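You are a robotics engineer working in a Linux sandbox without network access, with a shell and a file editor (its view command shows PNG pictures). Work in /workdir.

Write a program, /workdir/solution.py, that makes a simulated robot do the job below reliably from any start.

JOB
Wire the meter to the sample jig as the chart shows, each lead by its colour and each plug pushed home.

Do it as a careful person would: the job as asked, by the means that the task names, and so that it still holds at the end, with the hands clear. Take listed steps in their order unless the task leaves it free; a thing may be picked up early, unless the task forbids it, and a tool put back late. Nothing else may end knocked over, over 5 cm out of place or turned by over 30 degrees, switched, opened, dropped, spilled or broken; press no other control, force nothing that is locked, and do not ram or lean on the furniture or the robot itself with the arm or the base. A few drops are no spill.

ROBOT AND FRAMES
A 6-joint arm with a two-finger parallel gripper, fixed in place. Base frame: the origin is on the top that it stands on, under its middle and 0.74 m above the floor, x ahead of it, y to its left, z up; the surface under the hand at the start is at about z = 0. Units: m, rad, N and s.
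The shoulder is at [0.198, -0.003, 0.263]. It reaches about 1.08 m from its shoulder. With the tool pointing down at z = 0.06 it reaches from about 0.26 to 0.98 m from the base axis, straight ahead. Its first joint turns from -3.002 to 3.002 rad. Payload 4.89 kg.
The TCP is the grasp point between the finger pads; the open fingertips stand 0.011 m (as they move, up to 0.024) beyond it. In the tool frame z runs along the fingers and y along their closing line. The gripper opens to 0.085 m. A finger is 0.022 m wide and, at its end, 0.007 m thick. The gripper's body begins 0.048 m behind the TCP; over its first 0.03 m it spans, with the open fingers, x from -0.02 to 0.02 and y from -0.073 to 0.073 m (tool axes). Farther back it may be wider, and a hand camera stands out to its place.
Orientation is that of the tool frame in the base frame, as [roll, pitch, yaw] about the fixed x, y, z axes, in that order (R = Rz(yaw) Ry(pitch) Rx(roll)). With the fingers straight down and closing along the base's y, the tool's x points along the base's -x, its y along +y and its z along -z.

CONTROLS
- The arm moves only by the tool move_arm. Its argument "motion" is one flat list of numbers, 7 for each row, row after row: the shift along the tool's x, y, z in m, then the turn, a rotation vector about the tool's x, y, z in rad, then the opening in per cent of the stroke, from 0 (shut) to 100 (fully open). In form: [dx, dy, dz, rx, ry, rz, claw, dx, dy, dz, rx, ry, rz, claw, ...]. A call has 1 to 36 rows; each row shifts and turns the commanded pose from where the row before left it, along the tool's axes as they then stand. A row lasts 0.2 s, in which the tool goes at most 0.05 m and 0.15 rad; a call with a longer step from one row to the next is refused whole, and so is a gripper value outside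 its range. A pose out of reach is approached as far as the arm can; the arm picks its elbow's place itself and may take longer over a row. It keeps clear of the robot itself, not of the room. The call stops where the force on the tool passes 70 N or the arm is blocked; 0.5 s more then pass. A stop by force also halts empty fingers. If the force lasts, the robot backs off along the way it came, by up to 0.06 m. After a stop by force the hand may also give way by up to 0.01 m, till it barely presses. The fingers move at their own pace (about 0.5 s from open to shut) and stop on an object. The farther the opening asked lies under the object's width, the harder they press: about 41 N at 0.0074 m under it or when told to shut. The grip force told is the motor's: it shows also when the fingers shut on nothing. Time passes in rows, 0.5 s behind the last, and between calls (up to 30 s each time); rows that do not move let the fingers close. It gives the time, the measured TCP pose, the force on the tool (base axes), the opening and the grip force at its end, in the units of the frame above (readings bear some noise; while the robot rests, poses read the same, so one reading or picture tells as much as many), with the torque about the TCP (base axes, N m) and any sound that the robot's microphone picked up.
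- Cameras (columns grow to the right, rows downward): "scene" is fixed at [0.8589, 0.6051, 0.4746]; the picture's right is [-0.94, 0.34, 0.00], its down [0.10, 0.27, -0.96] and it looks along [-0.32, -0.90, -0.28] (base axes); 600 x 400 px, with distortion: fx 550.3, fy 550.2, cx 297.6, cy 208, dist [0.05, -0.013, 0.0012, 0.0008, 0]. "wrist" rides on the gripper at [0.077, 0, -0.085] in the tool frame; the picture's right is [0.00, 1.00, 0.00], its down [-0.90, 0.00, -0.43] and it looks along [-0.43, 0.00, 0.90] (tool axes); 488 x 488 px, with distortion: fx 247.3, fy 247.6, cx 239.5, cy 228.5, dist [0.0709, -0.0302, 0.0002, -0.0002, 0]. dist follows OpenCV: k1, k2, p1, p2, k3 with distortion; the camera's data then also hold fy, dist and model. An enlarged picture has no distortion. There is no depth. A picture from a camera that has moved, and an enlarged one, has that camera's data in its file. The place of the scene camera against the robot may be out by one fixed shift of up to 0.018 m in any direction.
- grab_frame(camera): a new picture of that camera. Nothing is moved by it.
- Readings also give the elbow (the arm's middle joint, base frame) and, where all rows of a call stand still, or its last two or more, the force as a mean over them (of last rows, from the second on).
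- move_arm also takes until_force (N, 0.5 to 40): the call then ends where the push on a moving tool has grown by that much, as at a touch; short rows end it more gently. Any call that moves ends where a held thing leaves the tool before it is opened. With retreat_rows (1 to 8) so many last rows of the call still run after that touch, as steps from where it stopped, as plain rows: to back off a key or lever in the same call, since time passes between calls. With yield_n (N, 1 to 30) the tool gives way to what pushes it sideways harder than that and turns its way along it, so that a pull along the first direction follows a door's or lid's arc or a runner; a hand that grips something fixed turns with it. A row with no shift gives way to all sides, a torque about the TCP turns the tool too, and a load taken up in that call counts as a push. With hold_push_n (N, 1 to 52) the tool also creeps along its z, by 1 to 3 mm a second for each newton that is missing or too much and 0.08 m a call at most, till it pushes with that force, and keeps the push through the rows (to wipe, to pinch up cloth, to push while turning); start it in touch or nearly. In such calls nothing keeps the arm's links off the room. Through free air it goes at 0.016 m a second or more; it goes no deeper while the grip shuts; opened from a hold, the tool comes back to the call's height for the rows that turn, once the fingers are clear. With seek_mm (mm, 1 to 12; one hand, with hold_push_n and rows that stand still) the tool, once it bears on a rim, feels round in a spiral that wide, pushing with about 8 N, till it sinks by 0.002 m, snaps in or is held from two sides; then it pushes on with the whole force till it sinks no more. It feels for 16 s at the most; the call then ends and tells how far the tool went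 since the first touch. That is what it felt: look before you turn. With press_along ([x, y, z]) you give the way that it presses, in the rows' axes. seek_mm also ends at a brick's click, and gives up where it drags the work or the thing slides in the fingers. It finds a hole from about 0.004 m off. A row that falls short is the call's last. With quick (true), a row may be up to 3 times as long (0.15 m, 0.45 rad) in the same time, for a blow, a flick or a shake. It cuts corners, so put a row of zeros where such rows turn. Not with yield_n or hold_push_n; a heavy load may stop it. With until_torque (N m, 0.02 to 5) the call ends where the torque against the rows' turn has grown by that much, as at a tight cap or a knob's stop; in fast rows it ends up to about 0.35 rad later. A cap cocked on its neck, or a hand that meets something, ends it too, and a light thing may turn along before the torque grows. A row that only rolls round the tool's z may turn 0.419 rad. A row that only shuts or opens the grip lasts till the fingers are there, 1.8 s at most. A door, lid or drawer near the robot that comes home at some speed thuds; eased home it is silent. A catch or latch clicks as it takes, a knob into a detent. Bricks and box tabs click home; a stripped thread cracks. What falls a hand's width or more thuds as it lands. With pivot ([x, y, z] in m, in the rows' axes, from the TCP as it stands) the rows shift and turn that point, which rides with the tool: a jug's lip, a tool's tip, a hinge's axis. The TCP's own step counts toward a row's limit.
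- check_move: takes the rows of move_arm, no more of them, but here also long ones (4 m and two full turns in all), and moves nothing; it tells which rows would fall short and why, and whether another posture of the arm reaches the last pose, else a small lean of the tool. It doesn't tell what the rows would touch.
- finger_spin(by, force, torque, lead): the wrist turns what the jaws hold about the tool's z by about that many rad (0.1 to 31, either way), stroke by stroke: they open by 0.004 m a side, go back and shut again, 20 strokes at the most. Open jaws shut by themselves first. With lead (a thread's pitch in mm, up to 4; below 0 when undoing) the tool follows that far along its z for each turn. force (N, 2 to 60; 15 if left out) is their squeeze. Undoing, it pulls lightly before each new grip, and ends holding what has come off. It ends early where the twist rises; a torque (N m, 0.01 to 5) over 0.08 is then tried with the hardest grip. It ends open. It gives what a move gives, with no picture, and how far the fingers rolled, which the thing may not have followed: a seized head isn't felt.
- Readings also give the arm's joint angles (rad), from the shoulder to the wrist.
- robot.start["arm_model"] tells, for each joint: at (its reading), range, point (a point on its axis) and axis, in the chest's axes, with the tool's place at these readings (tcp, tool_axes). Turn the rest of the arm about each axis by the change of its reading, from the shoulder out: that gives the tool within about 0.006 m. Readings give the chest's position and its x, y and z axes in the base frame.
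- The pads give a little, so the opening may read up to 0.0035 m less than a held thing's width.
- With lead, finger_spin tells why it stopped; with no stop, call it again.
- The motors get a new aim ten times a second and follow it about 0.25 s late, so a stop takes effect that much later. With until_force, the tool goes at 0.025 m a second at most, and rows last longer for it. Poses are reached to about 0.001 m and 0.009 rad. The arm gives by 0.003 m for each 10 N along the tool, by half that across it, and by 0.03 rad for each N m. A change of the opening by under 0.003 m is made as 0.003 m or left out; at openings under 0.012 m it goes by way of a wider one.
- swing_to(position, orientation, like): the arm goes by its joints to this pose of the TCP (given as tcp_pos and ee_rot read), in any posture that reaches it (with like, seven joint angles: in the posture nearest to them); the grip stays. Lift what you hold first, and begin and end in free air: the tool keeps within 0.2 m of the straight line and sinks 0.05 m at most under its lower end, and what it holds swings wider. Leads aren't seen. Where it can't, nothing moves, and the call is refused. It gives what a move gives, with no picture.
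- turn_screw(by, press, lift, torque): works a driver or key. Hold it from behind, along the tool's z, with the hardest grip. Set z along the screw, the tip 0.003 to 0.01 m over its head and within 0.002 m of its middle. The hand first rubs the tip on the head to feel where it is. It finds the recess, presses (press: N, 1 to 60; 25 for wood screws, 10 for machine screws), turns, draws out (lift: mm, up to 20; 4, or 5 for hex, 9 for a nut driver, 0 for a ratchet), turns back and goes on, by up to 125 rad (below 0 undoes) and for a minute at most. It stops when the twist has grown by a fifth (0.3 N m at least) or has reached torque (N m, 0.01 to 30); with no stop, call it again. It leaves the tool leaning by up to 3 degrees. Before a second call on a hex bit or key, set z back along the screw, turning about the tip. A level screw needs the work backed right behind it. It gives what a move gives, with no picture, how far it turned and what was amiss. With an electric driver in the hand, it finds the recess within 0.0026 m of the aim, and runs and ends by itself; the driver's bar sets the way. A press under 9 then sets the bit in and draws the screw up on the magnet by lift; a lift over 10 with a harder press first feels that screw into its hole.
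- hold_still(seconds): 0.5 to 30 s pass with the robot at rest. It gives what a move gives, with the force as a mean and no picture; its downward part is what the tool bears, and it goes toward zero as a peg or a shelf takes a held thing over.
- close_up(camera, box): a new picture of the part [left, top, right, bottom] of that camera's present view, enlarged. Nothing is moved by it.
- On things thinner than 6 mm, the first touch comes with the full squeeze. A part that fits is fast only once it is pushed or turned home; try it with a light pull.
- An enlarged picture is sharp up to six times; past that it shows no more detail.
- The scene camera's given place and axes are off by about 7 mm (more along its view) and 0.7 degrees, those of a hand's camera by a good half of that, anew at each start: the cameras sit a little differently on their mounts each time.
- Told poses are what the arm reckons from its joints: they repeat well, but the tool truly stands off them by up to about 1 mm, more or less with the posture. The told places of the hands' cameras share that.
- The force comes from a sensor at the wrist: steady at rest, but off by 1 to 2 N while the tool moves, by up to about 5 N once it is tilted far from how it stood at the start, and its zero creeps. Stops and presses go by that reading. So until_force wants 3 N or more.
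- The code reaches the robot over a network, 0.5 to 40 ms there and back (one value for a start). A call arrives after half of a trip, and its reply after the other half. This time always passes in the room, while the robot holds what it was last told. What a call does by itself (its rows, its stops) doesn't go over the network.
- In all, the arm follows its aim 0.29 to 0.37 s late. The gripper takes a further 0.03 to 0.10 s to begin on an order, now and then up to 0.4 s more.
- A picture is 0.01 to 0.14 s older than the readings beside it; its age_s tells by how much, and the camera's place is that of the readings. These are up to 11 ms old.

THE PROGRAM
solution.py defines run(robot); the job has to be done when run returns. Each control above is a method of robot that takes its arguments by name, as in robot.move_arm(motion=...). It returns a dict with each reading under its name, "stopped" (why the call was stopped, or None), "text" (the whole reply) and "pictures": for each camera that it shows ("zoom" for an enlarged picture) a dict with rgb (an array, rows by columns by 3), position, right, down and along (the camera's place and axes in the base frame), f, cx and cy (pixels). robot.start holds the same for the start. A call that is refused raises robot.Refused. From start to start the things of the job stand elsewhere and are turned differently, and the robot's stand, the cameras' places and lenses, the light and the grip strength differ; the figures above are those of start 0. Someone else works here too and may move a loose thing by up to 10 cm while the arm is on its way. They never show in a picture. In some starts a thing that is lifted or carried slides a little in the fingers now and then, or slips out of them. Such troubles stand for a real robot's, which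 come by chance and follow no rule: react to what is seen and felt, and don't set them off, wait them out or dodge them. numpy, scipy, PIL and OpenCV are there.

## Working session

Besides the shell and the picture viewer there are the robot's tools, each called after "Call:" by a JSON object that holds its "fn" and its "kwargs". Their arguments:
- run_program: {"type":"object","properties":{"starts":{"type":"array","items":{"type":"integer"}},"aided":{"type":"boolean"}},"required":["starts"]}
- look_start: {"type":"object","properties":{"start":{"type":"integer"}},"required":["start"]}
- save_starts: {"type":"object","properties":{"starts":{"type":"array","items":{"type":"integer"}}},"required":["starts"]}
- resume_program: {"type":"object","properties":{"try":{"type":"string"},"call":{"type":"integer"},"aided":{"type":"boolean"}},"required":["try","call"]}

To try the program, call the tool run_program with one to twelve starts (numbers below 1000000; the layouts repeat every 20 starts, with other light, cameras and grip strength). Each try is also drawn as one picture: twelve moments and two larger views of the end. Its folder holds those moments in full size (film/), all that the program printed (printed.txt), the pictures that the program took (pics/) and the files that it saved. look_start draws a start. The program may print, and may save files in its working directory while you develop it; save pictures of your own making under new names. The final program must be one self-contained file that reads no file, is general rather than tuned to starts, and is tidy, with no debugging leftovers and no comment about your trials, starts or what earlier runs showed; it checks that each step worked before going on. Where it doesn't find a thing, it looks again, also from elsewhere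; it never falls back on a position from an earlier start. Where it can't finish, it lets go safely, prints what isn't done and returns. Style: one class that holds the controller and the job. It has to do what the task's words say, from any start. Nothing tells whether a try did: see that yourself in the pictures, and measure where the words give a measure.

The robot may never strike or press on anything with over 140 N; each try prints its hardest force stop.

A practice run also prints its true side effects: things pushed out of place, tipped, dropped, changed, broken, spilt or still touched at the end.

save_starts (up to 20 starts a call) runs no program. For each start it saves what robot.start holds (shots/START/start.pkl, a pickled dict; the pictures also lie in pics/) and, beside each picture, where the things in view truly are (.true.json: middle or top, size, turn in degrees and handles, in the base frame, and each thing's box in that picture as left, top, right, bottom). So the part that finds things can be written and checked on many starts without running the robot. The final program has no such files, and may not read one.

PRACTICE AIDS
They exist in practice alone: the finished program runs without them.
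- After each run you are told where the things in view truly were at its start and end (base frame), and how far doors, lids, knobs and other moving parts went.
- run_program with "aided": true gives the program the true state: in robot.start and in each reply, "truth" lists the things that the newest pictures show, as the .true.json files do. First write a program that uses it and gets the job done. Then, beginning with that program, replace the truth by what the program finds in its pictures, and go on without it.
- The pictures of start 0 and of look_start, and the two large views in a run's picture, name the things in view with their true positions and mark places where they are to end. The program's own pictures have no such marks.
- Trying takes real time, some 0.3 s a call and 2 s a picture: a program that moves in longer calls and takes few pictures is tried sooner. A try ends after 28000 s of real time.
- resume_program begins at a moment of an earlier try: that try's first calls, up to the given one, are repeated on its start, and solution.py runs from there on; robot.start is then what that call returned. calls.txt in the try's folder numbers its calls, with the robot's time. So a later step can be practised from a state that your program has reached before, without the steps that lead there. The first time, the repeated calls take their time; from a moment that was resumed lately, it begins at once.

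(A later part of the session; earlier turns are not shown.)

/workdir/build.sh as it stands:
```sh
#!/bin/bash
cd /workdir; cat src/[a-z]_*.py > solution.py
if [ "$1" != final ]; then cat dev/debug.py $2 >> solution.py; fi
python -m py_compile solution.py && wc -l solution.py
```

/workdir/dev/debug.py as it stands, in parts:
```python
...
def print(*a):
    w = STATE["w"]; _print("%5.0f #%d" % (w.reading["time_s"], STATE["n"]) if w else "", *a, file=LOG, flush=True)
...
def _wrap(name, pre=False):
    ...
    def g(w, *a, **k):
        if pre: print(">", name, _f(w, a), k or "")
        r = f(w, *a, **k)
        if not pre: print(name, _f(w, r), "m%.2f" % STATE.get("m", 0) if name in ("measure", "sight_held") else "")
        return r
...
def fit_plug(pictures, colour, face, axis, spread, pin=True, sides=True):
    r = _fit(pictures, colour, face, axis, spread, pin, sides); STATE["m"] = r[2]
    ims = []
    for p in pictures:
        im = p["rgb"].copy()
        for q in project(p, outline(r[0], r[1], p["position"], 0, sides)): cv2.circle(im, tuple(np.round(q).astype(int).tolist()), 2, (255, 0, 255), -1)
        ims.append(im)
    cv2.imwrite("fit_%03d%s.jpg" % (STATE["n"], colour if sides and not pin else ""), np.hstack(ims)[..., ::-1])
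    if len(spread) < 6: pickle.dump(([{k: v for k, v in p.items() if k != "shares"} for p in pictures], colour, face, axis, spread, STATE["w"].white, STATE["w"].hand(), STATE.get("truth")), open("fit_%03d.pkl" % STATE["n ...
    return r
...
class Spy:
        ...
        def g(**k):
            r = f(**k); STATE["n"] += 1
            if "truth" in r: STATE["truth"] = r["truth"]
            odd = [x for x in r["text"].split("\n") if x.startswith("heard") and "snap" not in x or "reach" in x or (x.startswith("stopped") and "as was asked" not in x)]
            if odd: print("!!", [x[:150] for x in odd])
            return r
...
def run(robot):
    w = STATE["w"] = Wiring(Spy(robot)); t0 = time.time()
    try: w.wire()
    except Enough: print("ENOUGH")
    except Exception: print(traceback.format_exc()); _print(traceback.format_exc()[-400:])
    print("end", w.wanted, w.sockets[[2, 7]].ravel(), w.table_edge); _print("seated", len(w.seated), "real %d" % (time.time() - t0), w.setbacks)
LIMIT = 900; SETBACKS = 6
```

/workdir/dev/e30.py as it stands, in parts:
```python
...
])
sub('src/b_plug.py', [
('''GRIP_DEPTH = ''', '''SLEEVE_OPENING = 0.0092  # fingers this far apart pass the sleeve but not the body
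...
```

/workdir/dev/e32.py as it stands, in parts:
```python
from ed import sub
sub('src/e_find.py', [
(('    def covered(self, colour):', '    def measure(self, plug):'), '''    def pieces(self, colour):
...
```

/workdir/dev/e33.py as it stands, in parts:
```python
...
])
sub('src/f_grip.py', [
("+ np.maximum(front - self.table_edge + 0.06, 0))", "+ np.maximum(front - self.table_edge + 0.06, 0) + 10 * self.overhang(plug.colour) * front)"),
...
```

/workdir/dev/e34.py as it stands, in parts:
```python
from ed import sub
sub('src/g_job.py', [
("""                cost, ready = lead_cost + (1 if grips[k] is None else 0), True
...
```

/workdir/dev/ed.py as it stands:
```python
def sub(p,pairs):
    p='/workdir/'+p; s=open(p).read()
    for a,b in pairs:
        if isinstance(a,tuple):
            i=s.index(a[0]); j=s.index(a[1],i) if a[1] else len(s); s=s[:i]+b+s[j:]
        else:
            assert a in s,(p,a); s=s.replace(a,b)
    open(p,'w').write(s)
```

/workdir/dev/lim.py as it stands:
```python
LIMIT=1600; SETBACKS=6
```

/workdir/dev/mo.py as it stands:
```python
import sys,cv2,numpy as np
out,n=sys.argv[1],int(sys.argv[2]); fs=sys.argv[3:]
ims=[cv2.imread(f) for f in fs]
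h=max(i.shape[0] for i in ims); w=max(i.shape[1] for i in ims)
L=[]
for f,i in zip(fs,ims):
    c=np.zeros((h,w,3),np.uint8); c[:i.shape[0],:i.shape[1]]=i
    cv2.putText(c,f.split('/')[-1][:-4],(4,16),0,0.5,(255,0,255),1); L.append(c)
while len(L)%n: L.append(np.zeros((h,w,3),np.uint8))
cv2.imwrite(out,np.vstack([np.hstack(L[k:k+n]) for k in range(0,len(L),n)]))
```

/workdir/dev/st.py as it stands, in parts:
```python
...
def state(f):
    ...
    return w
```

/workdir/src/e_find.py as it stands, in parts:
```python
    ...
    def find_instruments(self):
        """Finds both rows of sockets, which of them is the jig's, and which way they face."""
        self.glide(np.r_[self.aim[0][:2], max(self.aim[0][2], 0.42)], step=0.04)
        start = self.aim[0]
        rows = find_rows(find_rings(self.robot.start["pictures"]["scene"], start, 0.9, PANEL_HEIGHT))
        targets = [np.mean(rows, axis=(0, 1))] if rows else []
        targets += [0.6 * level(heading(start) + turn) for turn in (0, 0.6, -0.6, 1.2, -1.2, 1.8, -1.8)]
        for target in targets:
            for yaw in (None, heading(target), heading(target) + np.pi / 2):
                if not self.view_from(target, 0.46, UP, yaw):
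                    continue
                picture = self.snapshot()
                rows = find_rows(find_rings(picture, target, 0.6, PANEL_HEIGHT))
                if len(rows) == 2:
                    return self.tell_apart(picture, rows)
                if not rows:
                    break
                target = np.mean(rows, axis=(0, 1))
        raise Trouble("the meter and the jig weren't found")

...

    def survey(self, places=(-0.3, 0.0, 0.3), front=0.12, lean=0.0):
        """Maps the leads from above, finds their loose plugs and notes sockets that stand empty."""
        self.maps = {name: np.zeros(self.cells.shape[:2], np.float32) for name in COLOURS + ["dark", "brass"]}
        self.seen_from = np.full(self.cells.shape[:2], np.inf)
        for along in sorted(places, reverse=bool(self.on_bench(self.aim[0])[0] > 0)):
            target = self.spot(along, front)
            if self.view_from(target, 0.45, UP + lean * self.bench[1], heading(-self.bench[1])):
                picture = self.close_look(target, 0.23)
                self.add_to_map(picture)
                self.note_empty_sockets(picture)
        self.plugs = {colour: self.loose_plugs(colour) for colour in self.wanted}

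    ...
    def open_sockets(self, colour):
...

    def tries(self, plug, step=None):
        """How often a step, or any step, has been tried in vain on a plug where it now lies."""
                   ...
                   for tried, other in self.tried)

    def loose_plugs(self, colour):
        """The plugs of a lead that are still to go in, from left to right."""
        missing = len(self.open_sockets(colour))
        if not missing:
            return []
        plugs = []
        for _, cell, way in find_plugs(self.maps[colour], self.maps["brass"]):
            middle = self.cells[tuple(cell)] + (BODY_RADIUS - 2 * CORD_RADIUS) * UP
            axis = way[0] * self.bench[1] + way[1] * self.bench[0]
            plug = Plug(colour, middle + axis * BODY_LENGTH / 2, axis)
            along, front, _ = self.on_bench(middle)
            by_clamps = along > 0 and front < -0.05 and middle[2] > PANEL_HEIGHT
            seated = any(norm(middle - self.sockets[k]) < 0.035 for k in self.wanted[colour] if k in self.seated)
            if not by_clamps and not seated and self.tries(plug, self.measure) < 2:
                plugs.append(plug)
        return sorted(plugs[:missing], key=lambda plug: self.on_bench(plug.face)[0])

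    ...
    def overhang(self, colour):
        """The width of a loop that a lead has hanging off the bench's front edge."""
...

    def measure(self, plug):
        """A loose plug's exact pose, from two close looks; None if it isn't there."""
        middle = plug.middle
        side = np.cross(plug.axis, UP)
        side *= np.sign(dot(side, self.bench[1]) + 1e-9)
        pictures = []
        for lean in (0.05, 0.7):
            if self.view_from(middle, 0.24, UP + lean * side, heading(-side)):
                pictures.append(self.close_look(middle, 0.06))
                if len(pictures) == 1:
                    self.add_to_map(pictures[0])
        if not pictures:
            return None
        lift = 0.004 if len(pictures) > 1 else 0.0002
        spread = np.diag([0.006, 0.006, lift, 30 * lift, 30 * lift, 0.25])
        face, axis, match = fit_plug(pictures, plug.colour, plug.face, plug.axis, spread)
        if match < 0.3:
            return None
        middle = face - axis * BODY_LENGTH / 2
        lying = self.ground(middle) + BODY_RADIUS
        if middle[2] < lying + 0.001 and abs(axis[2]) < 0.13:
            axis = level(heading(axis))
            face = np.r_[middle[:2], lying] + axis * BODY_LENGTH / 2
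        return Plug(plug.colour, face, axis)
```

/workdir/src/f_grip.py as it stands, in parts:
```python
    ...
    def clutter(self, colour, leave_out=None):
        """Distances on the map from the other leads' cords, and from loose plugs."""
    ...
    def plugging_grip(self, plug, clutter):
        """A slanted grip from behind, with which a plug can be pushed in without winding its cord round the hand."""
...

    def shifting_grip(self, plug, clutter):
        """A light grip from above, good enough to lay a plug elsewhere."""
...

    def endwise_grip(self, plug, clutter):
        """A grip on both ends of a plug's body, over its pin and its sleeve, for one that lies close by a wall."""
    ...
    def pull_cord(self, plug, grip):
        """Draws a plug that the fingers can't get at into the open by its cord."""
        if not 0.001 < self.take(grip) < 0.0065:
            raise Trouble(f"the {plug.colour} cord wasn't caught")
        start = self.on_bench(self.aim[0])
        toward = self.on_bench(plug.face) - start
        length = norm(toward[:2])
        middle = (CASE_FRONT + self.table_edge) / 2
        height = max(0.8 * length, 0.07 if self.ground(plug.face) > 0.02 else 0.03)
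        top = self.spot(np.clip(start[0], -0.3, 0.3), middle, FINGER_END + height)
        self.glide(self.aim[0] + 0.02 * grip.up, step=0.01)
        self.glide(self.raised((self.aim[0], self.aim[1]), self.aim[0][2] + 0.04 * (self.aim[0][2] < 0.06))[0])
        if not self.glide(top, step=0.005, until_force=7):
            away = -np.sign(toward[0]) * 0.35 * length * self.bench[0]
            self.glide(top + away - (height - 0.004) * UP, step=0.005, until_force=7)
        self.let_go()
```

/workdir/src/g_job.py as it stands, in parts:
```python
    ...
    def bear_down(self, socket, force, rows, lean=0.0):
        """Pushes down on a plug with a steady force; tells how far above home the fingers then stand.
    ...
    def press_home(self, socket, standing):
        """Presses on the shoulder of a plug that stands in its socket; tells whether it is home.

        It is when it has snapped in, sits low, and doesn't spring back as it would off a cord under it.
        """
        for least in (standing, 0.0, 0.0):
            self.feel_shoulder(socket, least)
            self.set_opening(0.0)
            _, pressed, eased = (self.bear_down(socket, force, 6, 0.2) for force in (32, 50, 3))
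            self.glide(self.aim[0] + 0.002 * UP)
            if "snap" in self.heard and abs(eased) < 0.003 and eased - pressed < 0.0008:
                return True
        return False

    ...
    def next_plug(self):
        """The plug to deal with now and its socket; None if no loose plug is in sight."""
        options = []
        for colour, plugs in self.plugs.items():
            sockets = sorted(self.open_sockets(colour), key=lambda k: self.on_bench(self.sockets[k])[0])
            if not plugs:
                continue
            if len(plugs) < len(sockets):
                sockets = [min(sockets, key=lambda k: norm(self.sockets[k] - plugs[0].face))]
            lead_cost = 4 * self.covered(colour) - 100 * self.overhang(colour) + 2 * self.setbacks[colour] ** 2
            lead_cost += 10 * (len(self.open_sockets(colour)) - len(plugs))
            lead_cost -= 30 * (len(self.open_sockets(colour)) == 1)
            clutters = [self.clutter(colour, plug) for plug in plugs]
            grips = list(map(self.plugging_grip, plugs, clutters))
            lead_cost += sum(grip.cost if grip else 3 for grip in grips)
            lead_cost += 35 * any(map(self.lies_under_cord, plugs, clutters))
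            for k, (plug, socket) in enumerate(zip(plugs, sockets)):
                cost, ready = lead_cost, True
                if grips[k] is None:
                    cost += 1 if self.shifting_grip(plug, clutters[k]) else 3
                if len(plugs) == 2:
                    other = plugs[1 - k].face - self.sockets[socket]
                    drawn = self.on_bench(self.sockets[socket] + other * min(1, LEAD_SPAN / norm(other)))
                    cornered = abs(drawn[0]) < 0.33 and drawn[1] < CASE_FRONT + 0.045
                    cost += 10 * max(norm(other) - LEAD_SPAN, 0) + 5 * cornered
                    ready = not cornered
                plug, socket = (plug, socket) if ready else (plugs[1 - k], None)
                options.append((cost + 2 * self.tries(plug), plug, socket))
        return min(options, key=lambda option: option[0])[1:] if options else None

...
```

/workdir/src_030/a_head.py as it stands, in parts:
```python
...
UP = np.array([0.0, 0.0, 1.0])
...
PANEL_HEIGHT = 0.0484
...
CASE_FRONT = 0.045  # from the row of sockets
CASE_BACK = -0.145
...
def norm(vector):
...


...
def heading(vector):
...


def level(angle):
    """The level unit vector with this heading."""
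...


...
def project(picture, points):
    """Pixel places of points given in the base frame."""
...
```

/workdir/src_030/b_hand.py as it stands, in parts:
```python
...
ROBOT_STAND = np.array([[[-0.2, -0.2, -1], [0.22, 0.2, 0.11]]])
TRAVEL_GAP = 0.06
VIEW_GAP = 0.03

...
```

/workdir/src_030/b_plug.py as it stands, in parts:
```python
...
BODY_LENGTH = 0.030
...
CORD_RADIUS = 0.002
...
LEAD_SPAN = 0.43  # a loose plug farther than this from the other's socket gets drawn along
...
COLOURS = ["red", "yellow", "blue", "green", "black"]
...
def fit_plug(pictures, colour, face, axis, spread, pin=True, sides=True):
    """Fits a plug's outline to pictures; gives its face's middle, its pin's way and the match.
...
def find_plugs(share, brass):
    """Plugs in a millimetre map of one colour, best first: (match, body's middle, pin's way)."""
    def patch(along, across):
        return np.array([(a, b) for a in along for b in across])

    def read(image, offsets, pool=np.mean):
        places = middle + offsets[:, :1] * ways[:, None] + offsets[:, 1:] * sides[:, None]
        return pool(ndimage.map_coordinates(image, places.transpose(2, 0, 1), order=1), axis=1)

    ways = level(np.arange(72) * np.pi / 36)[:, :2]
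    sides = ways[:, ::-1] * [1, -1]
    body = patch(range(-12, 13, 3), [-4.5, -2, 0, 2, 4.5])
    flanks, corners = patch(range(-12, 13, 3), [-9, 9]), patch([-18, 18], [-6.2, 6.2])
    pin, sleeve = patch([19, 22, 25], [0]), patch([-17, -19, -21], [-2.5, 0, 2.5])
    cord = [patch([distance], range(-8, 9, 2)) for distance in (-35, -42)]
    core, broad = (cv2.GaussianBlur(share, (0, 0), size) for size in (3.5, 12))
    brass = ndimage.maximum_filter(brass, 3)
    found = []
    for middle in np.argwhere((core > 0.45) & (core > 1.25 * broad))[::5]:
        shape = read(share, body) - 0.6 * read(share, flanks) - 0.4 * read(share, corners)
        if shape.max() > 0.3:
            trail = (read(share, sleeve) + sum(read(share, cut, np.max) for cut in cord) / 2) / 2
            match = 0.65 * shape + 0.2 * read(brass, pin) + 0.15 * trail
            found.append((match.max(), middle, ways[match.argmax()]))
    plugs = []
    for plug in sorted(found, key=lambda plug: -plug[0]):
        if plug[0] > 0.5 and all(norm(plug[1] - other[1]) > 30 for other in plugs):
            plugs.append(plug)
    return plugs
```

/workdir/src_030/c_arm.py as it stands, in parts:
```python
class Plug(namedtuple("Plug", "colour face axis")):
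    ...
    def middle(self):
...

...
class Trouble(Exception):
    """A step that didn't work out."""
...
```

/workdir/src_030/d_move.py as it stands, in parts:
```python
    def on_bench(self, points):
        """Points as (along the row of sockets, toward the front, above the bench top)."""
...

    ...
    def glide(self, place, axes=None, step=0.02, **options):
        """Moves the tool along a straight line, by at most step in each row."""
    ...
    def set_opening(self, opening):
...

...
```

View /workdir/o.png

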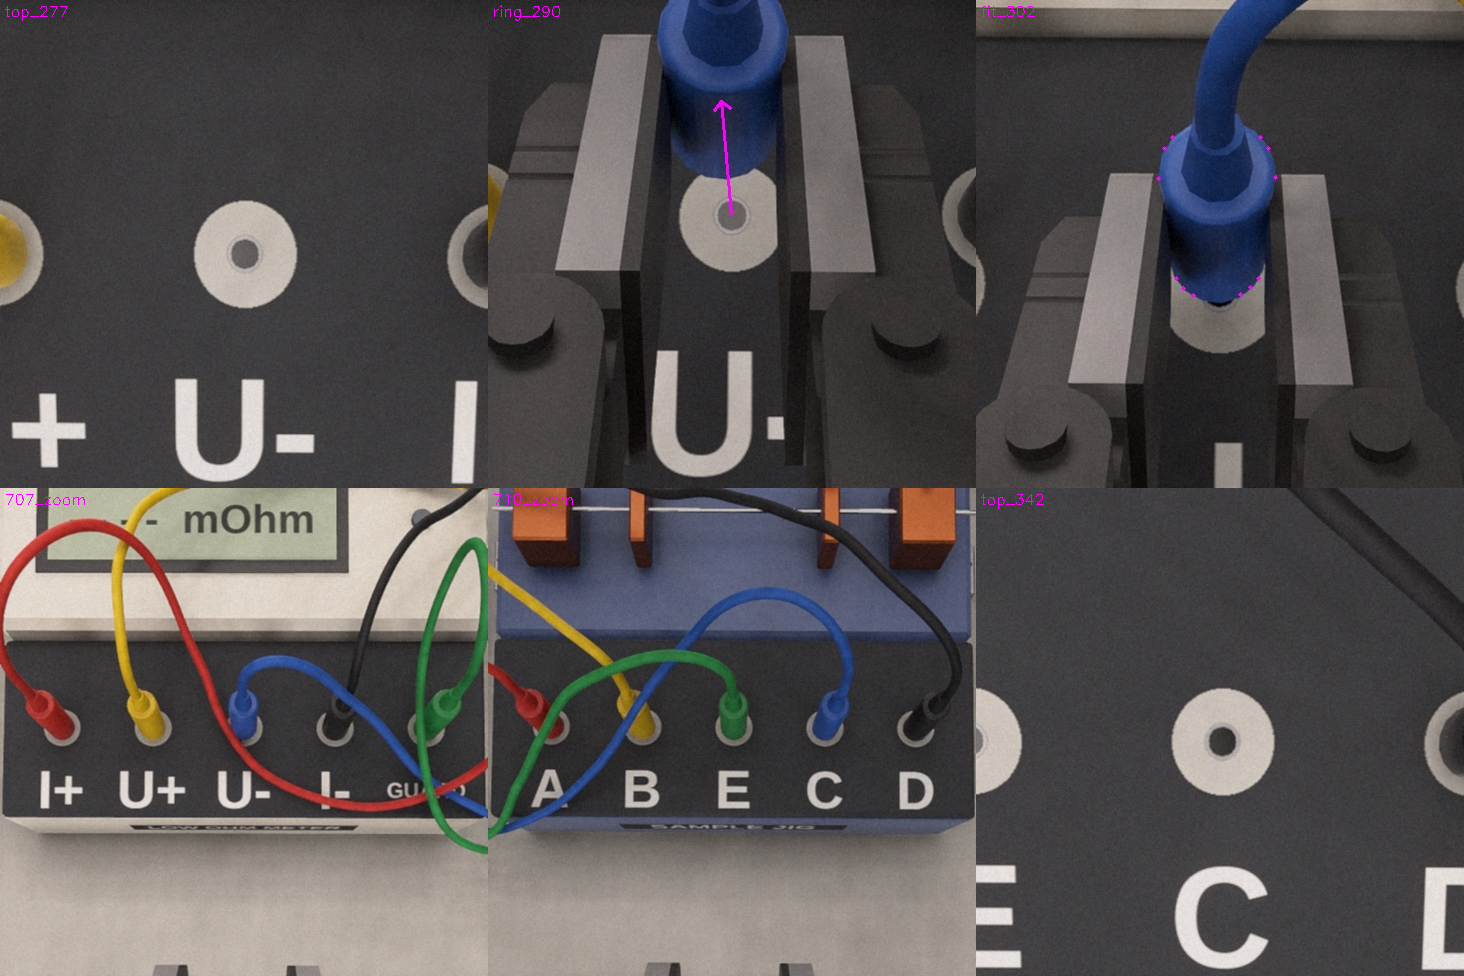

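```bash
cd /workdir; grep -E "survey" runs/031_start98/log.txt | cut -c1-60; cat > dev/x7.py <<'E'
def experiment(robot):
    for cam in ("scene", "wrist"):
        r = robot.grab_frame(camera=cam)
        _print([(t["name"], t.get("centre", t.get("middle"))) for t in r["truth"] if "blue plug" in t["name"]])
    p = robot.grab_frame(camera="scene")["pictures"]["scene"]; c = project(p, np.array([0.33, -0.65, 0.06])); h = 34
    z = robot.close_up(camera="scene", box=[float(x) for x in np.r_[c - [1.5 * h, h], c + [1.5 * h, h]]])["pictures"]["zoom"]
    cv2.imwrite("scene.jpg", z["rgb"][..., ::-1])
E
./build.sh dev "dev/lim.py dev/res.py dev/x7.py"
```

```text
   56 #44 survey {'red': (2, 1), 'yel': (2, 0), 'blu': (2, 0
  145 #101 survey {'red': (2, 1), 'yel': (1, 0), 'blu': (2, 
  230 #158 survey {'red': (2, 1), 'blu': (2, 0), 'bla': (2, 
  316 #213 survey {'red': (2, 1), 'blu': (2, 0), 'bla': (1, 
  401 #268 survey {'red': (2, 1), 'blu': (2, 0), 'gre': (2, 
  501 #333 survey {'red': (2, 0), 'blu': (1, 0), 'gre': (2, 
  585 #390 survey {'red': (2, 0), 'gre': (2, 0)}
  674 #447 survey {'red': (1, 0), 'gre': (2, 0)}
  760 #504 survey {'gre': (2, 0)}
  813 #537 survey {'gre': (2, 0)}
  898 #594 survey {'gre': (1, 0)}
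1699 solution.py
```

Call:
{"fn": "resume_program", "kwargs": {"try": "031_start98", "call": 390, "aided": true}}

```text
start 98: the program ran to its end; ended at 585 s after 4 calls; force stops 0; side effects: none; picture: runs/035_start98/film.png
truly, at the start (base frame, m): red lead middle [0.502, -0.58, 0.003]; red plug middle [0.454, -0.841, 0.006], turned 2.0 degrees; red plug middle [0.523, -0.316, 0.006], turned -174.0 degrees; yellow lead middle [0.553, -0.473, 0.003]; yellow plug middle [0.56, -0.741, 0.006], turned 1.0 degrees; yellow plug middle [0.545, -0.205, 0.006], turned -176.0 degrees; blue lead middle [0.487, -0.498, 0.004]; blue plug middle [0.516, -0.762, 0.006], turned -171.0 degrees; blue plug middle [0.487, -0.232, 0.006], turned 2.0 degrees; black lead middle [0.406, -0.414, 0.004]; black plug middle [0.424, -0.68, 0.006], turned -3.0 degrees; black plug middle [0.391, -0.148, 0.006], turned -175.0 degrees; green lead middle [0.419, -0.538, 0.003]; green plug middle [0.392, -0.796, 0.007], turned -170.0 degrees; green plug middle [0.418, -0.284, 0.006], turned 22.0 degrees
truly, at the end (base frame, m): red lead middle [0.502, -0.58, 0.003]; red plug middle [0.455, -0.842, 0.007], turned -1.0 degrees; red plug middle [0.524, -0.315, 0.007], turned -10.0 degrees; yellow lead middle [0.296, -0.572, 0.099]; yellow plug middle [0.33, -0.695, 0.062], turned -153.0 degrees; yellow plug middle [0.33, -0.395, 0.062], turned 9.0 degrees; blue lead middle [0.346, -0.47, 0.092]; blue plug middle [0.33, -0.65, 0.064], turned -176.0 degrees; blue plug middle [0.33, -0.305, 0.062], turned -61.0 degrees; black lead middle [0.268, -0.441, 0.117]; black plug middle [0.33, -0.605, 0.062], turned -127.0 degrees; black plug middle [0.33, -0.26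, 0.062], turned 10.0 degrees; green lead middle [0.42, -0.538, 0.003]; green plug middle [0.392, -0.796, 0.007], turned -167.0 degrees; green plug middle [0.417, -0.283, 0.007], turned 21.0 degrees
[('blue plug', [0.33, -0.65, 0.064]), ('blue plug', [0.33, -0.305, 0.062])]
[('blue plug', [0.33, -0.65, 0.064]), ('blue plug', [0.33, -0.305, 0.062])]
```

Call:
{"fn": "resume_program", "kwargs": {"try": "031_start98", "call": 333, "aided": true}}

```text
start 98: the program ran to its end; ended at 501 s after 4 calls; force stops 0; side effects: none; picture: runs/036_start98/film.png
truly, at the start (base frame, m): red lead middle [0.502, -0.58, 0.003]; red plug middle [0.454, -0.841, 0.006], turned 2.0 degrees; red plug middle [0.523, -0.316, 0.006], turned -174.0 degrees; yellow lead middle [0.553, -0.473, 0.003]; yellow plug middle [0.56, -0.741, 0.006], turned 1.0 degrees; yellow plug middle [0.545, -0.205, 0.006], turned -176.0 degrees; blue lead middle [0.487, -0.498, 0.004]; blue plug middle [0.516, -0.762, 0.006], turned -171.0 degrees; blue plug middle [0.487, -0.232, 0.006], turned 2.0 degrees; black lead middle [0.406, -0.414, 0.004]; black plug middle [0.424, -0.68, 0.006], turned -3.0 degrees; black plug middle [0.391, -0.148, 0.006], turned -175.0 degrees; green lead middle [0.419, -0.538, 0.003]; green plug middle [0.392, -0.796, 0.007], turned -170.0 degrees; green plug middle [0.418, -0.284, 0.006], turned 22.0 degrees
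truly, at the end (base frame, m): red lead middle [0.502, -0.58, 0.003]; red plug middle [0.455, -0.842, 0.007], turned -1.0 degrees; red plug middle [0.524, -0.315, 0.007], turned -10.0 degrees; yellow lead middle [0.297, -0.574, 0.098]; yellow plug middle [0.33, -0.695, 0.062], turned -153.0 degrees; yellow plug middle [0.33, -0.395, 0.062], turned 9.0 degrees; blue lead middle [0.373, -0.466, 0.066]; blue plug middle [0.33, -0.65, 0.064], turned -176.0 degrees; blue plug middle [0.489, -0.245, 0.007], turned -26.0 degrees; black lead middle [0.268, -0.441, 0.117]; black plug middle [0.33, -0.605, 0.062], turned -127.0 degrees; black plug middle [0.33, -0.26, 0.062], turned 10.0 degrees; green lead middle [0.42, -0.538, 0.003]; green plug middle [0.392, -0.796, 0.007], turned -164.0 degrees; green plug middle [0.417, -0.283, 0.007], turned 19.0 degrees
[('blue plug', [0.33, -0.65, 0.064]), ('blue plug', [0.489, -0.245, 0.007])]
[('blue plug', [0.33, -0.65, 0.064]), ('blue plug', [0.489, -0.245, 0.007])]
```

Call:
{"fn": "resume_program", "kwargs": {"try": "031_start98", "call": 314, "aided": true}}

```text
start 98: the program ran to its end; ended at 473 s after 4 calls; force stops 0; side effects: rt blue lead a is still touched; rt blue lead is still touched; picture: runs/037_start98/film.png
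truly, at the start (base frame, m): red lead middle [0.502, -0.58, 0.003]; red plug middle [0.454, -0.841, 0.006], turned 2.0 degrees; red plug middle [0.523, -0.316, 0.006], turned -174.0 degrees; yellow lead middle [0.553, -0.473, 0.003]; yellow plug middle [0.56, -0.741, 0.006], turned 1.0 degrees; yellow plug middle [0.545, -0.205, 0.006], turned -176.0 degrees; blue lead middle [0.487, -0.498, 0.004]; blue plug middle [0.516, -0.762, 0.006], turned -171.0 degrees; blue plug middle [0.487, -0.232, 0.006], turned 2.0 degrees; black lead middle [0.406, -0.414, 0.004]; black plug middle [0.424, -0.68, 0.006], turned -3.0 degrees; black plug middle [0.391, -0.148, 0.006], turned -175.0 degrees; green lead middle [0.419, -0.538, 0.003]; green plug middle [0.392, -0.796, 0.007], turned -170.0 degrees; green plug middle [0.418, -0.284, 0.006], turned 22.0 degrees
truly, at the end (base frame, m): red lead middle [0.502, -0.58, 0.003]; red plug middle [0.455, -0.842, 0.007], turned -1.0 degrees; red plug middle [0.524, -0.315, 0.007], turned -10.0 degrees; yellow lead middle [0.297, -0.574, 0.098]; yellow plug middle [0.33, -0.695, 0.062], turned -153.0 degrees; yellow plug middle [0.33, -0.395, 0.062], turned 9.0 degrees; blue lead middle [0.373, -0.466, 0.066]; blue plug middle [0.329, -0.65, 0.063], turned -176.0 degrees; blue plug middle [0.489, -0.245, 0.007], turned -26.0 degrees; black lead middle [0.268, -0.441, 0.117]; black plug middle [0.33, -0.605, 0.062], turned -127.0 degrees; black plug middle [0.33, -0.26, 0.062], turned 10.0 degrees; green lead middle [0.42, -0.538, 0.003]; green plug middle [0.392, -0.796, 0.007], turned -164.0 degrees; green plug middle [0.417, -0.283, 0.007], turned 19.0 degrees; wiring chart middle [0.006, -0.468, 0.133], turned 81.0 degrees
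[('blue plug', [0.329, -0.65, 0.063]), ('blue plug', [0.489, -0.245, 0.007])]
[('blue plug', [0.329, -0.65, 0.063]), ('blue plug', [0.489, -0.245, 0.007])]
```

```bash
cd /workdir; python dev/mo.py o.png 3 runs/035_start98/scene.jpg runs/036_start98/scene.jpg $(ls -d runs/*_start98 | tail -1)/scene.jpg; ls -d runs/*_start98; sed -n 312,326p runs/031_start98/calls.txt
```

```text
runs/031_start98
runs/035_start98
runs/036_start98
runs/037_start98
312 469.4 s move_arm
313 471.3 s move_arm
314 473.1 s move_arm
315 475.5 s move_arm
316 476.4 s move_arm
317 478.7 s move_arm
318 478.8 s grab_frame
319 481.3 s move_arm
320 483.7 s move_arm
321 484.8 s move_arm
322 488.6 s move_arm
323 489.7 s move_arm
324 489.8 s grab_frame
325 492.9 s move_arm
326 493.8 s move_arm
```

View /workdir/o.png

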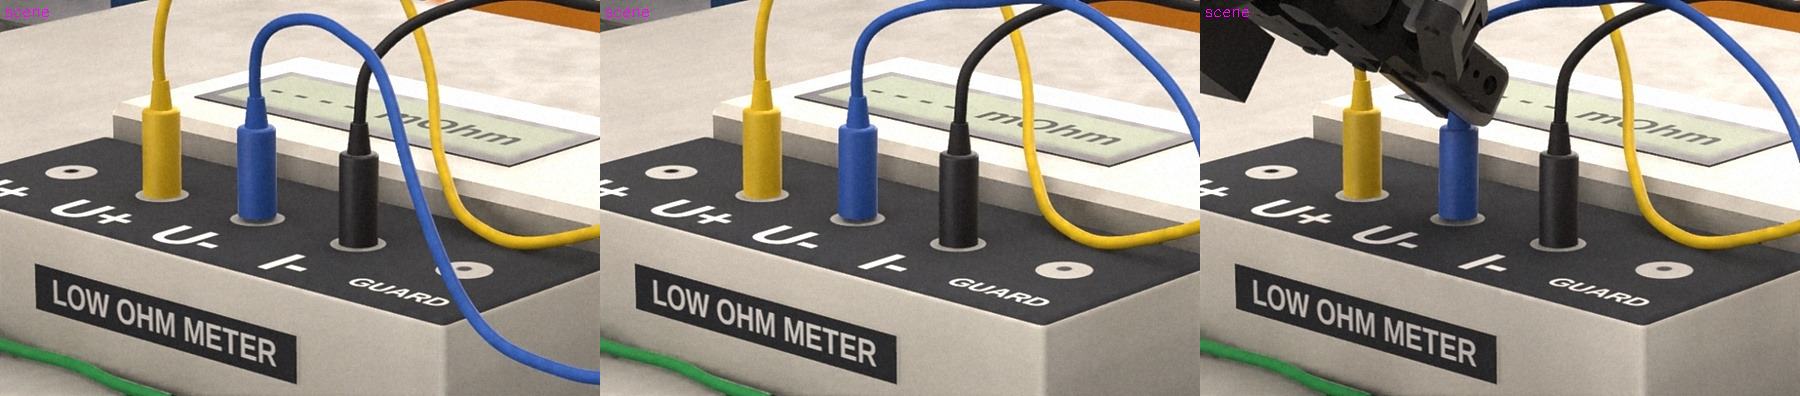

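```bash
cd /workdir; cp -r src src_031; cat > dev/e35.py <<'E'
from ed import sub
sub('src/b_plug.py', [
("""    pin, sleeve = patch([19, 22, 25], [0]), patch([-17, -19, -21], [-2.5, 0, 2.5])
    cord = [patch([distance], range(-8, 9, 2)) for distance in (-35, -42)]
""", """    pin, sleeve = patch([19, 22, 25], [0]), patch([-17, -19, -21], [-2.5, 0, 2.5])
    cord = [patch([distance], range(-8, 9, 2)) for distance in (-37, -43)]
"""),
("""            match = 0.65 * shape + 0.2 * read(brass, pin) + 0.15 * trail
""", """            free_end = 1 - np.roll(trail, len(ways) // 2)
            match = 0.65 * shape + 0.2 * read(brass, pin) * free_end + 0.15 * trail
"""),
])
sub('src/e_find.py', [
("""        self.glide(np.r_[self.aim[0][:2], max(self.aim[0][2], 0.42)], step=0.04)
        start = self.aim[0]
""", """        for least in ([-np.inf, -np.inf, LOOKOUT[2]], LOOKOUT):
            self.glide(np.maximum(self.aim[0], least), step=0.04)
        start = self.aim[0]
"""),
("""        targets += [0.6 * level(heading(start) + turn) for turn in (0, 0.6, -0.6, 1.2, -1.2, 1.8, -1.8)]
""", """        targets += sorted(0.6 * level(np.linspace(-1.1, 1.1, 5)), key=lambda target: norm(target - start))
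"""),
("front=0.12, lean=0.0", "front=0.115, lean=0.0"),
("""            if not by_clamps and not seated and self.tries(plug, self.measure) < 2:
""", """            if front < self.table_edge and not by_clamps and not seated and self.tries(plug, self.measure) < 2:
"""),
("""        face, axis, match = fit_plug(pictures, plug.colour, plug.face, plug.axis, spread)
""", """        fit, reverse = (fit_plug(pictures, plug.colour, middle + way * BODY_LENGTH / 2, way, spread)
                        for way in (plug.axis, -plug.axis))
        face, axis, match = reverse if reverse[2] > fit[2] + 0.08 else fit
"""),
])
sub('src/b_hand.py', [
("TRAVEL_GAP = 0.06\n", "LOOKOUT = np.array([0.22, -np.inf, 0.42])  # from here on the hand is over the chart and clear of the robot's body\nTRAVEL_GAP = 0.06\n"),
])
sub('src/f_grip.py', [
("        length = norm(toward[:2])\n", "        length = 0.0 if self.overhang(plug.colour) > 0.05 else norm(toward[:2])\n"),
('''"""Draws a plug that the fingers can't get at into the open by its cord."""''',
 '''"""Draws a plug that the fingers can't get at into the open by its cord; an overhanging one just inward."""'''),
])
sub('src/g_job.py', [
("""            self.set_opening(0.0)
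            _, pressed, eased = (self.bear_down(socket, force, 6, 0.2) for force in (32, 50, 3))
            self.glide(self.aim[0] + 0.002 * UP)
""", """            self.set_opening(0.0)
            if self.reading["gripper_width"] < CORD_RADIUS:
                raise Trouble("a plug didn't stay standing in its socket")
            _, pressed, eased = (self.bear_down(socket, force, 6, 0.2) for force in (32, 50, 3))
"""),
(("                cost, ready = lead_cost, True\n", "                plug, socket = (plug, socket) if ready"),
"""                cost, ready = lead_cost, True
                if grips[k] is None:
                    shift = self.shifting_grip(plug, clutters[k])
                    cost += 1 + (min(shift.cost, 2) if shift else 2)
                elif len(plugs) == 2:
                    other = plugs[1 - k].face - self.sockets[socket]
                    drawn = self.on_bench(self.sockets[socket] + other * min(1, LEAD_SPAN / norm(other)))
                    cornered = abs(drawn[0]) < 0.33 and drawn[1] < CASE_FRONT + 0.045
                    cost += 10 * max(norm(other) - LEAD_SPAN, 0) + 5 * cornered
                    ready = not cornered
"""),
])
E
cd dev; python e35.py; cd ..; cat > dev/t35.py <<'E'
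exec(open('/workdir/dev/st.py').read())
old={}; exec(''.join(open(f).read() for f in sorted(glob.glob('/workdir/src_031/[ab]_*.py'))),old)
import multiprocessing as mp
def job(f):
    n=f[len('/workdir/runs/'):-2]; w=state(n); out=[]; lo=[]
    for c in COLOURS:
        m=len(w.open_sockets(c))
        if not m: continue
        a,b=(F(w.maps[c],w.maps['brass']) for F in (old['find_plugs'],find_plugs))
        d=lambda L:[(round(float(p[0]),2),(w.cell_places[tuple(p[1])][:2]*1000).round().astype(int).tolist(),int(np.degrees(np.arctan2(p[2][0],p[2][1])))) for p in L]
        same=len(a[:m])==len(b[:m]) and all(any(norm(p[1]-q[1])<6 and p[2]@q[2]>0.9 for q in b[:m]) for p in a[:m])
        if not same: out.append((n,c,m,d(a[:m+1]),d(b[:m+1])))
        lo+=[(c,p[0]) for p in b[:m]]
    return out,lo
if __name__=='__main__':
    fs=sorted(glob.glob('/workdir/runs/031_*/state_*.z'))+sorted(glob.glob('/workdir/runs/030_*/state_*.z'))
    with mp.Pool(2) as P: R=P.map(job,fs)
    for o,_ in R:
        for x in o: print(*x)
    for c in COLOURS: print(c,np.percentile([m for _,lo in R for k,m in lo if k==c],[0,2,10,50]).round(2))
E
OMP_NUM_THREADS=1 timeout 550 python dev/t35.py
```

```text
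031_start142/state_202 yellow 2 [(0.82, [-17, 274], -180), (0.82, [-327, 174], 170), (0.75, [67, 25], -70)] [(0.77, [-332, 174], 170), (0.73, [-22, 274], 0), (0.68, [166, 275], 0)]
031_start142/state_267 yellow 2 [(0.88, [81, -26], -124), (0.83, [-28, 273], 0), (0.81, [-330, 172], 170)] [(0.83, [81, -26], -124), (0.78, [-330, 172], 170), (0.74, [-23, 273], 0)]
031_start142/state_413 yellow 1 [(0.8, [-152, -16], 25), (0.78, [86, 33], 125)] [(0.71, [-170, -23], -160), (0.7, [82, -24], -140)]
031_start142/state_437 yellow 1 [(0.81, [-166, -21], -160), (0.8, [83, -23], -140)] [(0.72, [82, -24], -140), (0.72, [-166, -21], -160)]
031_start142/state_485 black 2 [(0.74, [159, 112], 4), (0.73, [-363, 55], -175), (0.65, [56, 52], -9)] [(0.73, [-363, 55], -175), (0.72, [168, 113], 10), (0.57, [56, 52], -9)]
031_start142/state_533 yellow 1 [(0.85, [-28, 273], 0), (0.81, [-168, -22], -160)] [(0.76, [166, 275], 170), (0.75, [-28, 273], 0)]
031_start142/state_588 yellow 1 [(0.8, [172, 274], -180), (0.8, [-150, -13], 25)] [(0.73, [167, 274], 0), (0.71, [-24, 272], 0)]
030_start60/state_050 yellow 2 [(0.97, [-267, 242], -180), (0.88, [255, 239], 0), (0.68, [-231, 243], 0)] [(0.94, [-267, 242], -180), (0.86, [265, 239], 0), (0.52, [-231, 243], 0)]
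030_start60/state_160 yellow 2 [(0.98, [-266, 242], -180), (0.87, [258, 239], -180), (0.65, [-228, 243], 0)] [(0.95, [-266, 242], -180), (0.86, [265, 240], 0), (0.5, [-228, 243], 0)]
030_start60/state_337 yellow 2 [(0.99, [-265, 242], -180), (0.88, [256, 239], -180), (0.66, [-230, 243], 0)] [(0.95, [-265, 242], -180), (0.86, [266, 239], 0), (0.52, [234, 240], -180)]
030_start62/state_221 black 2 [(0.74, [-23, -54], 90), (0.74, [165, 112], 4), (0.69, [-362, 55], -175)] [(0.73, [165, 112], 4), (0.68, [-362, 55], -175), (0.64, [-23, -52], 85)]
030_start62/state_269 blue 2 [(0.52, [97, -45], 175)] []
030_start62/state_269 black 2 [(0.76, [167, 111], 10), (0.7, [-153, -78], 0), (0.69, [-364, 55], -175)] [(0.76, [167, 111], 10), (0.69, [-364, 55], -175), (0.6, [-151, -77], 4)]
030_start62/state_293 black 2 [(0.79, [158, 111], 4), (0.72, [-152, -79], 0), (0.68, [-364, 55], -175)] [(0.73, [163, 112], 10), (0.68, [-364, 55], -175), (0.59, [-150, -77], 4)]
030_start62/state_383 black 2 [(0.78, [164, 113], 4), (0.73, [-144, -78], 0), (0.7, [-361, 54], -175)] [(0.77, [164, 113], 10), (0.69, [-364, 55], -175), (0.68, [-144, -78], 0)]
030_start62/state_628 black 2 [(0.75, [-147, -75], 0), (0.74, [165, 112], 4), (0.7, [-361, 55], -175)] [(0.74, [165, 112], 4), (0.69, [-172, -75], -180), (0.67, [-361, 55], -175)]
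030_start62/state_652 black 2 [(0.73, [159, 112], 4), (0.73, [-146, -77], 4), (0.71, [-359, 56], -175)] [(0.72, [164, 112], 10), (0.7, [-364, 56], -175), (0.62, [-143, -76], 15)]
030_start64/state_107 green 2 [(0.99, [-349, 157], 170), (0.76, [160, 68], -4)] [(0.99, [-349, 157], 170), (0.76, [166, 69], 0)]
030_start67/state_301 black 2 [(0.95, [244, 105], 0), (0.75, [-280, 118], -180), (0.73, [-171, -77], 0)] [(0.94, [244, 105], 0), (0.72, [-286, 117], -180), (0.59, [-117, -79], -4)]
030_start72/state_457 black 2 [(0.95, [-345, 84], 175), (0.61, [188, 54], 0), (0.53, [124, 66], 170)] [(0.95, [-345, 84], 175), (0.53, [124, 66], 170), (0.52, [191, 50], -4)]
030_start72/state_488 black 2 [(0.94, [-345, 85], -180), (0.58, [177, 61], -4), (0.53, [-575, 205], -90)] [(0.92, [-345, 85], -180), (0.53, [-575, 205], -90), (0.52, [187, 52], -9)]
red [0.67 0.83 0.95 0.99]
yellow [0.71 0.74 0.86 0.94]
blue [0.51 0.89 0.96 0.99]
green [0.72 0.96 0.98 0.99]
black [0.53 0.62 0.72 0.9 ]
```

```bash
cd /workdir; cat > dev/e36.py <<'E'
from ed import sub
sub('src/b_plug.py', [
("""    ways = level(np.arange(72) * np.pi / 36)[:, :2]
""", """    def runs_on(image, way):
        return np.mean([read(image, way * cut, np.max) for cut in cuts], axis=0)

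    ways = level(np.arange(72) * np.pi / 36)[:, :2]
"""),
("    cord = [patch([distance], range(-8, 9, 2)) for distance in (-37, -43)]\n", "    cuts = [patch([distance], range(-8, 9, 2)) for distance in (37, 43)]\n"),
(("            trail = (read(share, sleeve)", "            found.append("),
"""            trail = (read(share, sleeve) + runs_on(share, -1)) / 2
            match = 0.65 * shape + 0.2 * read(brass, pin) * (1 - runs_on(brass, 1)) + 0.15 * trail
"""),
])
E
cd dev; python e36.py; cd ..; OMP_NUM_THREADS=1 timeout 550 python dev/t35.py | grep -v "031_start142.*yellow 1"
```

```text
031_start84/state_057 green 2 [(1.0, [-348, 157], 170), (0.79, [159, 68], -9), (0.56, [-174, 123], -19)] [(0.99, [-348, 157], 170), (0.74, [172, 65], -9)]
031_start84/state_114 green 2 [(0.99, [-344, 156], 170), (0.8, [163, 67], 0)] [(0.99, [-344, 156], 170), (0.72, [171, 64], -9)]
031_start84/state_171 green 2 [(0.99, [-344, 156], 170), (0.81, [162, 68], -4), (0.54, [-178, 124], -15)] [(0.99, [-344, 156], 170), (0.71, [174, 65], -9)]
030_start60/state_050 yellow 2 [(0.97, [-267, 242], -180), (0.88, [255, 239], 0), (0.68, [-231, 243], 0)] [(0.97, [-267, 242], -180), (0.86, [265, 239], 0)]
030_start60/state_160 yellow 2 [(0.98, [-266, 242], -180), (0.87, [258, 239], -180), (0.65, [-228, 243], 0)] [(0.98, [-266, 242], -180), (0.86, [265, 240], 0)]
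030_start60/state_337 yellow 2 [(0.99, [-265, 242], -180), (0.88, [256, 239], -180), (0.66, [-230, 243], 0)] [(0.99, [-265, 242], -180), (0.86, [266, 239], 0)]
030_start62/state_221 blue 2 [(0.53, [97, -45], 175)] []
030_start62/state_269 blue 2 [(0.52, [97, -45], 175)] []
030_start62/state_506 blue 2 [(0.53, [93, -44], 170)] []
030_start62/state_604 black 2 [(0.74, [-172, -73], -180), (0.74, [164, 113], 4), (0.68, [-363, 55], -175)] [(0.74, [-147, -73], 0), (0.74, [164, 113], 4), (0.71, [-177, -74], -180)]
030_start62/state_628 black 2 [(0.75, [-147, -75], 0), (0.74, [165, 112], 4), (0.7, [-361, 55], -175)] [(0.75, [-172, -75], -180), (0.74, [165, 112], 4), (0.69, [-361, 55], -175)]
030_start64/state_050 green 2 [(1.0, [-346, 157], 170), (0.76, [162, 68], -4), (0.55, [-179, 125], -15)] [(1.0, [-346, 157], 170), (0.73, [172, 65], -9)]
030_start64/state_107 green 2 [(0.99, [-349, 157], 170), (0.76, [160, 68], -4)] [(0.99, [-349, 157], 170), (0.72, [172, 66], -9)]
red [0.67 0.83 0.95 0.99]
yellow [0.8  0.82 0.89 0.99]
blue [0.62 0.85 0.96 0.99]
green [0.71 0.96 0.98 1.  ]
black [0.58 0.67 0.74 0.91]
```

```bash
cd /workdir; cat > dev/e37.py <<'E'
from ed import sub
sub('src/e_find.py', [
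(("            along, front, _ = self.on_bench(middle)\n            by_clamps", "                plugs.append(plug)"),
"""            rear = -0.05 if middle[2] > PANEL_HEIGHT else CASE_BACK
            in_front = rear < self.on_bench(middle)[1] < self.table_edge
            seated = any(norm(middle - self.sockets[k]) < 0.035 for k in self.wanted[colour] if k in self.seated)
            if in_front and not seated and self.tries(plug, self.measure) < 2:
"""),
])
s=open('debug.py').read()
s=s.replace('''STATE["m"] = r[2]''','''STATE["m0"] = STATE.get("m", 0); STATE["m"] = r[2]''')
s=s.replace('''"m%.2f" % STATE.get("m", 0) if name in ("measure", "sight_held") else ""''','''"m%.2f rev%.2f" % (STATE.get("m0", 0), STATE.get("m", 0)) if name == "measure" else "m%.2f" % STATE.get("m", 0) if name == "sight_held" else ""''')
s=s.replace('''    cv2.imwrite("fit_%03d%s.jpg"''','''    if STATE.get("fitn") != STATE["n"]: cv2.imwrite("fit_%03d%s.jpg"''')
s=s.replace('''    if len(spread) < 6: pickle''','''    STATE["fitn"] = STATE["n"]\n    if len(spread) < 6: pickle''')
s=s.replace('''w.sockets[[2, 7]].ravel(), w.table_edge''','''w.origin, w.table_edge''')
open('debug.py','w').write(s)
E
cd dev; python e37.py; cd ..; cat > dev/t33.py <<'E'
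exec(open('/workdir/dev/st.py').read())
def f(p): return p.colour,(w.on_bench(p.face)*1000).round(),np.degrees(heading(w.bench@p.axis)).round()
for n in ('030_start62','031_start142','031_start82','031_start102','031_start122'):
    w=state(n+'/state_050'); w.tried=[]
    p,s=w.next_plug(); print(n,f(p),s)
    for p in w.plugs['blue']:
        c=w.clutter('blue',p); print('   ',f(p),[g and round(g.cost,2) for g in (w.plugging_grip(p,c),w.shifting_grip(p,c),w.endwise_grip(p,c))])
E
python dev/t33.py; for s in 82 102 122; do grep -E " > |Setb|!!" runs/031_start$s/log.txt | cut -c1-130 | head -7; echo; done; awk 'length>120{print FILENAME": "FNR}' src/*
```

```text
030_start62 ('blue', array([187., 224.,   6.]), np.float64(-40.0)) 8
    ('blue', array([-322.,  206.,    6.]), np.float64(175.0)) [None, None, None]
    ('blue', array([187., 224.,   6.]), np.float64(-40.0)) [None, np.float64(0.04), 1.0]
031_start142 ('blue', array([186., 224.,   6.]), np.float64(-45.0)) 8
    ('blue', array([-323.,  207.,    6.]), np.float64(175.0)) [None, None, None]
    ('blue', array([186., 224.,   6.]), np.float64(-45.0)) [None, np.float64(0.0), 1.0]
031_start82 ('blue', array([187., 225.,   6.]), np.float64(-40.0)) 8
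    ('blue', array([-321.,  207.,    6.]), np.float64(175.0)) [None, None, None]
    ('blue', array([187., 225.,   6.]), np.float64(-40.0)) [None, np.float64(0.0), 1.0]
031_start102 ('blue', array([187., 225.,   6.]), np.float64(-40.0)) 8
    ('blue', array([-320.,  206.,    6.]), np.float64(175.0)) [None, None, None]
    ('blue', array([187., 225.,   6.]), np.float64(-40.0)) [None, np.float64(0.0), 1.0]
031_start122 ('blue', array([186., 224.,   6.]), np.float64(-45.0)) 8
    ('blue', array([-323.,  207.,    6.]), np.float64(175.0)) [None, None, None]
    ('blue', array([186., 224.,   6.]), np.float64(-45.0)) [None, np.float64(0.0), 1.0]
   62 #50 > shift_plug (blue([187 224   6] h-41 p0), grip(c0.02 [176 234  25] o19.5)) 
   74 #57 > lay_down (held(blue f=[-15.2   0.   18.6] tilt=90.1), blue([123 140   6] h0 p0), 0.0050) 
  107 #80 > plug_in (blue([-343  202    6] h174 p0), grip(c0.14 [-315  199   27] o19.5)) {'socket': 2}
  190 #137 > shift_plug (blue([151 149   6] h-11 p0), grip(c0.70 [136 152  28] o19.5)) 
  202 #144 > lay_down (held(blue f=[-14.9  -0.   21.2] tilt=90.0), blue([119 140   6] h0 p0), 0.0050) 
  238 #170 > plug_in (blue([122 138   6] h-14 p0), grip(c0.00 [ 94 145  27] o19.5)) {'socket': 8}
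  323 #227 > plug_in (yellow([265 192   6] h-9 p0), grip(c0.00 [237 196  27] o19.5)) {'socket': 6}

   66 #50 > shift_plug (blue([188 225   6] h-41 p0), grip(c0.00 [176 235  25] o19.5)) 
   78 #57 > lay_down (held(blue f=[-15.   -0.   18.4] tilt=89.9), blue([124 140   6] h0 p0), 0.0050) 
  112 #80 > plug_in (blue([-342  201    6] h174 p0), grip(c0.37 [-314  199   27] o19.5)) {'socket': 2}
  197 #137 > shift_plug (blue([147 146   6] h-15 p0), grip(c0.70 [132 150  28] o19.5)) 
  210 #144 > lay_down (held(blue f=[-15.1   0.   21.6] tilt=89.8), blue([131 140   6] h0 p0), 0.0050) 
  247 #170 > plug_in (blue([133 137   6] h-16 p0), grip(c0.00 [106 145  27] o19.5)) {'socket': 8}
  335 #227 > plug_in (yellow([265 192   6] h-9 p0), grip(c0.00 [237 196  27] o19.5)) {'socket': 6}

   64 #50 > shift_plug (blue([188 224   6] h-41 p0), grip(c0.01 [176 234  25] o19.5)) 
   76 #57 > lay_down (held(blue f=[-14.6   0.   18.6] tilt=89.7), blue([124 140   6] h0 p0), 0.0050) 
  110 #80 > plug_in (blue([-341  213    6] h172 p0), grip(c0.30 [-313  209   27] o19.5)) {'socket': 2}
  196 #137 > shift_plug (blue([156 142   6] h-36 p0), grip(c0.70 [144 151  28] o19.5)) 
  207 #144 > lay_down (held(blue f=[14.9  0.  22. ] tilt=-90.3), blue([132 135   6] h0 p0), 0.0050) 
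  248 #170 > plug_in (blue([137 134   6] h-22 p0), grip(c0.00 [110 145  27] o19.5)) {'socket': 8}
  348 #236 > plug_in (yellow([266 192   6] h-8 p0), grip(c0.00 [238 196  27] o19.5)) {'socket': 6}
```

```bash
cd /workdir; ./build.sh dev dev/lim.py; cat > dev/chk.py <<'E'
import sys,glob,re
for d in sorted(glob.glob('/workdir/runs/%s_start*'%sys.argv[1]),key=lambda d:int(d.split('start')[1])):
    L=open(d+'/log.txt').read().split('\n')
    ms=[(float(a),float(b)) for l in L for a,b in re.findall(r'measure .* m(\S+) rev(\S+)',l)]
    print(d.split('/')[-1],'enter',sum('enter' in l for l in L),'shift',sum('> shift' in l for l in L),'cord',sum('> pull_cord' in l for l in L),'press',sum('press 50' in l for l in L),'minfit',min(ms,key=lambda m:m[0]-m[1]) if ms else None)
    for l in L:
        if re.search('Setback|!!|Stopped|pull_out|Traceback|Not fully|ENOUGH',l): print('    ',l[:130])
E
```

```text
1684 solution.py
```

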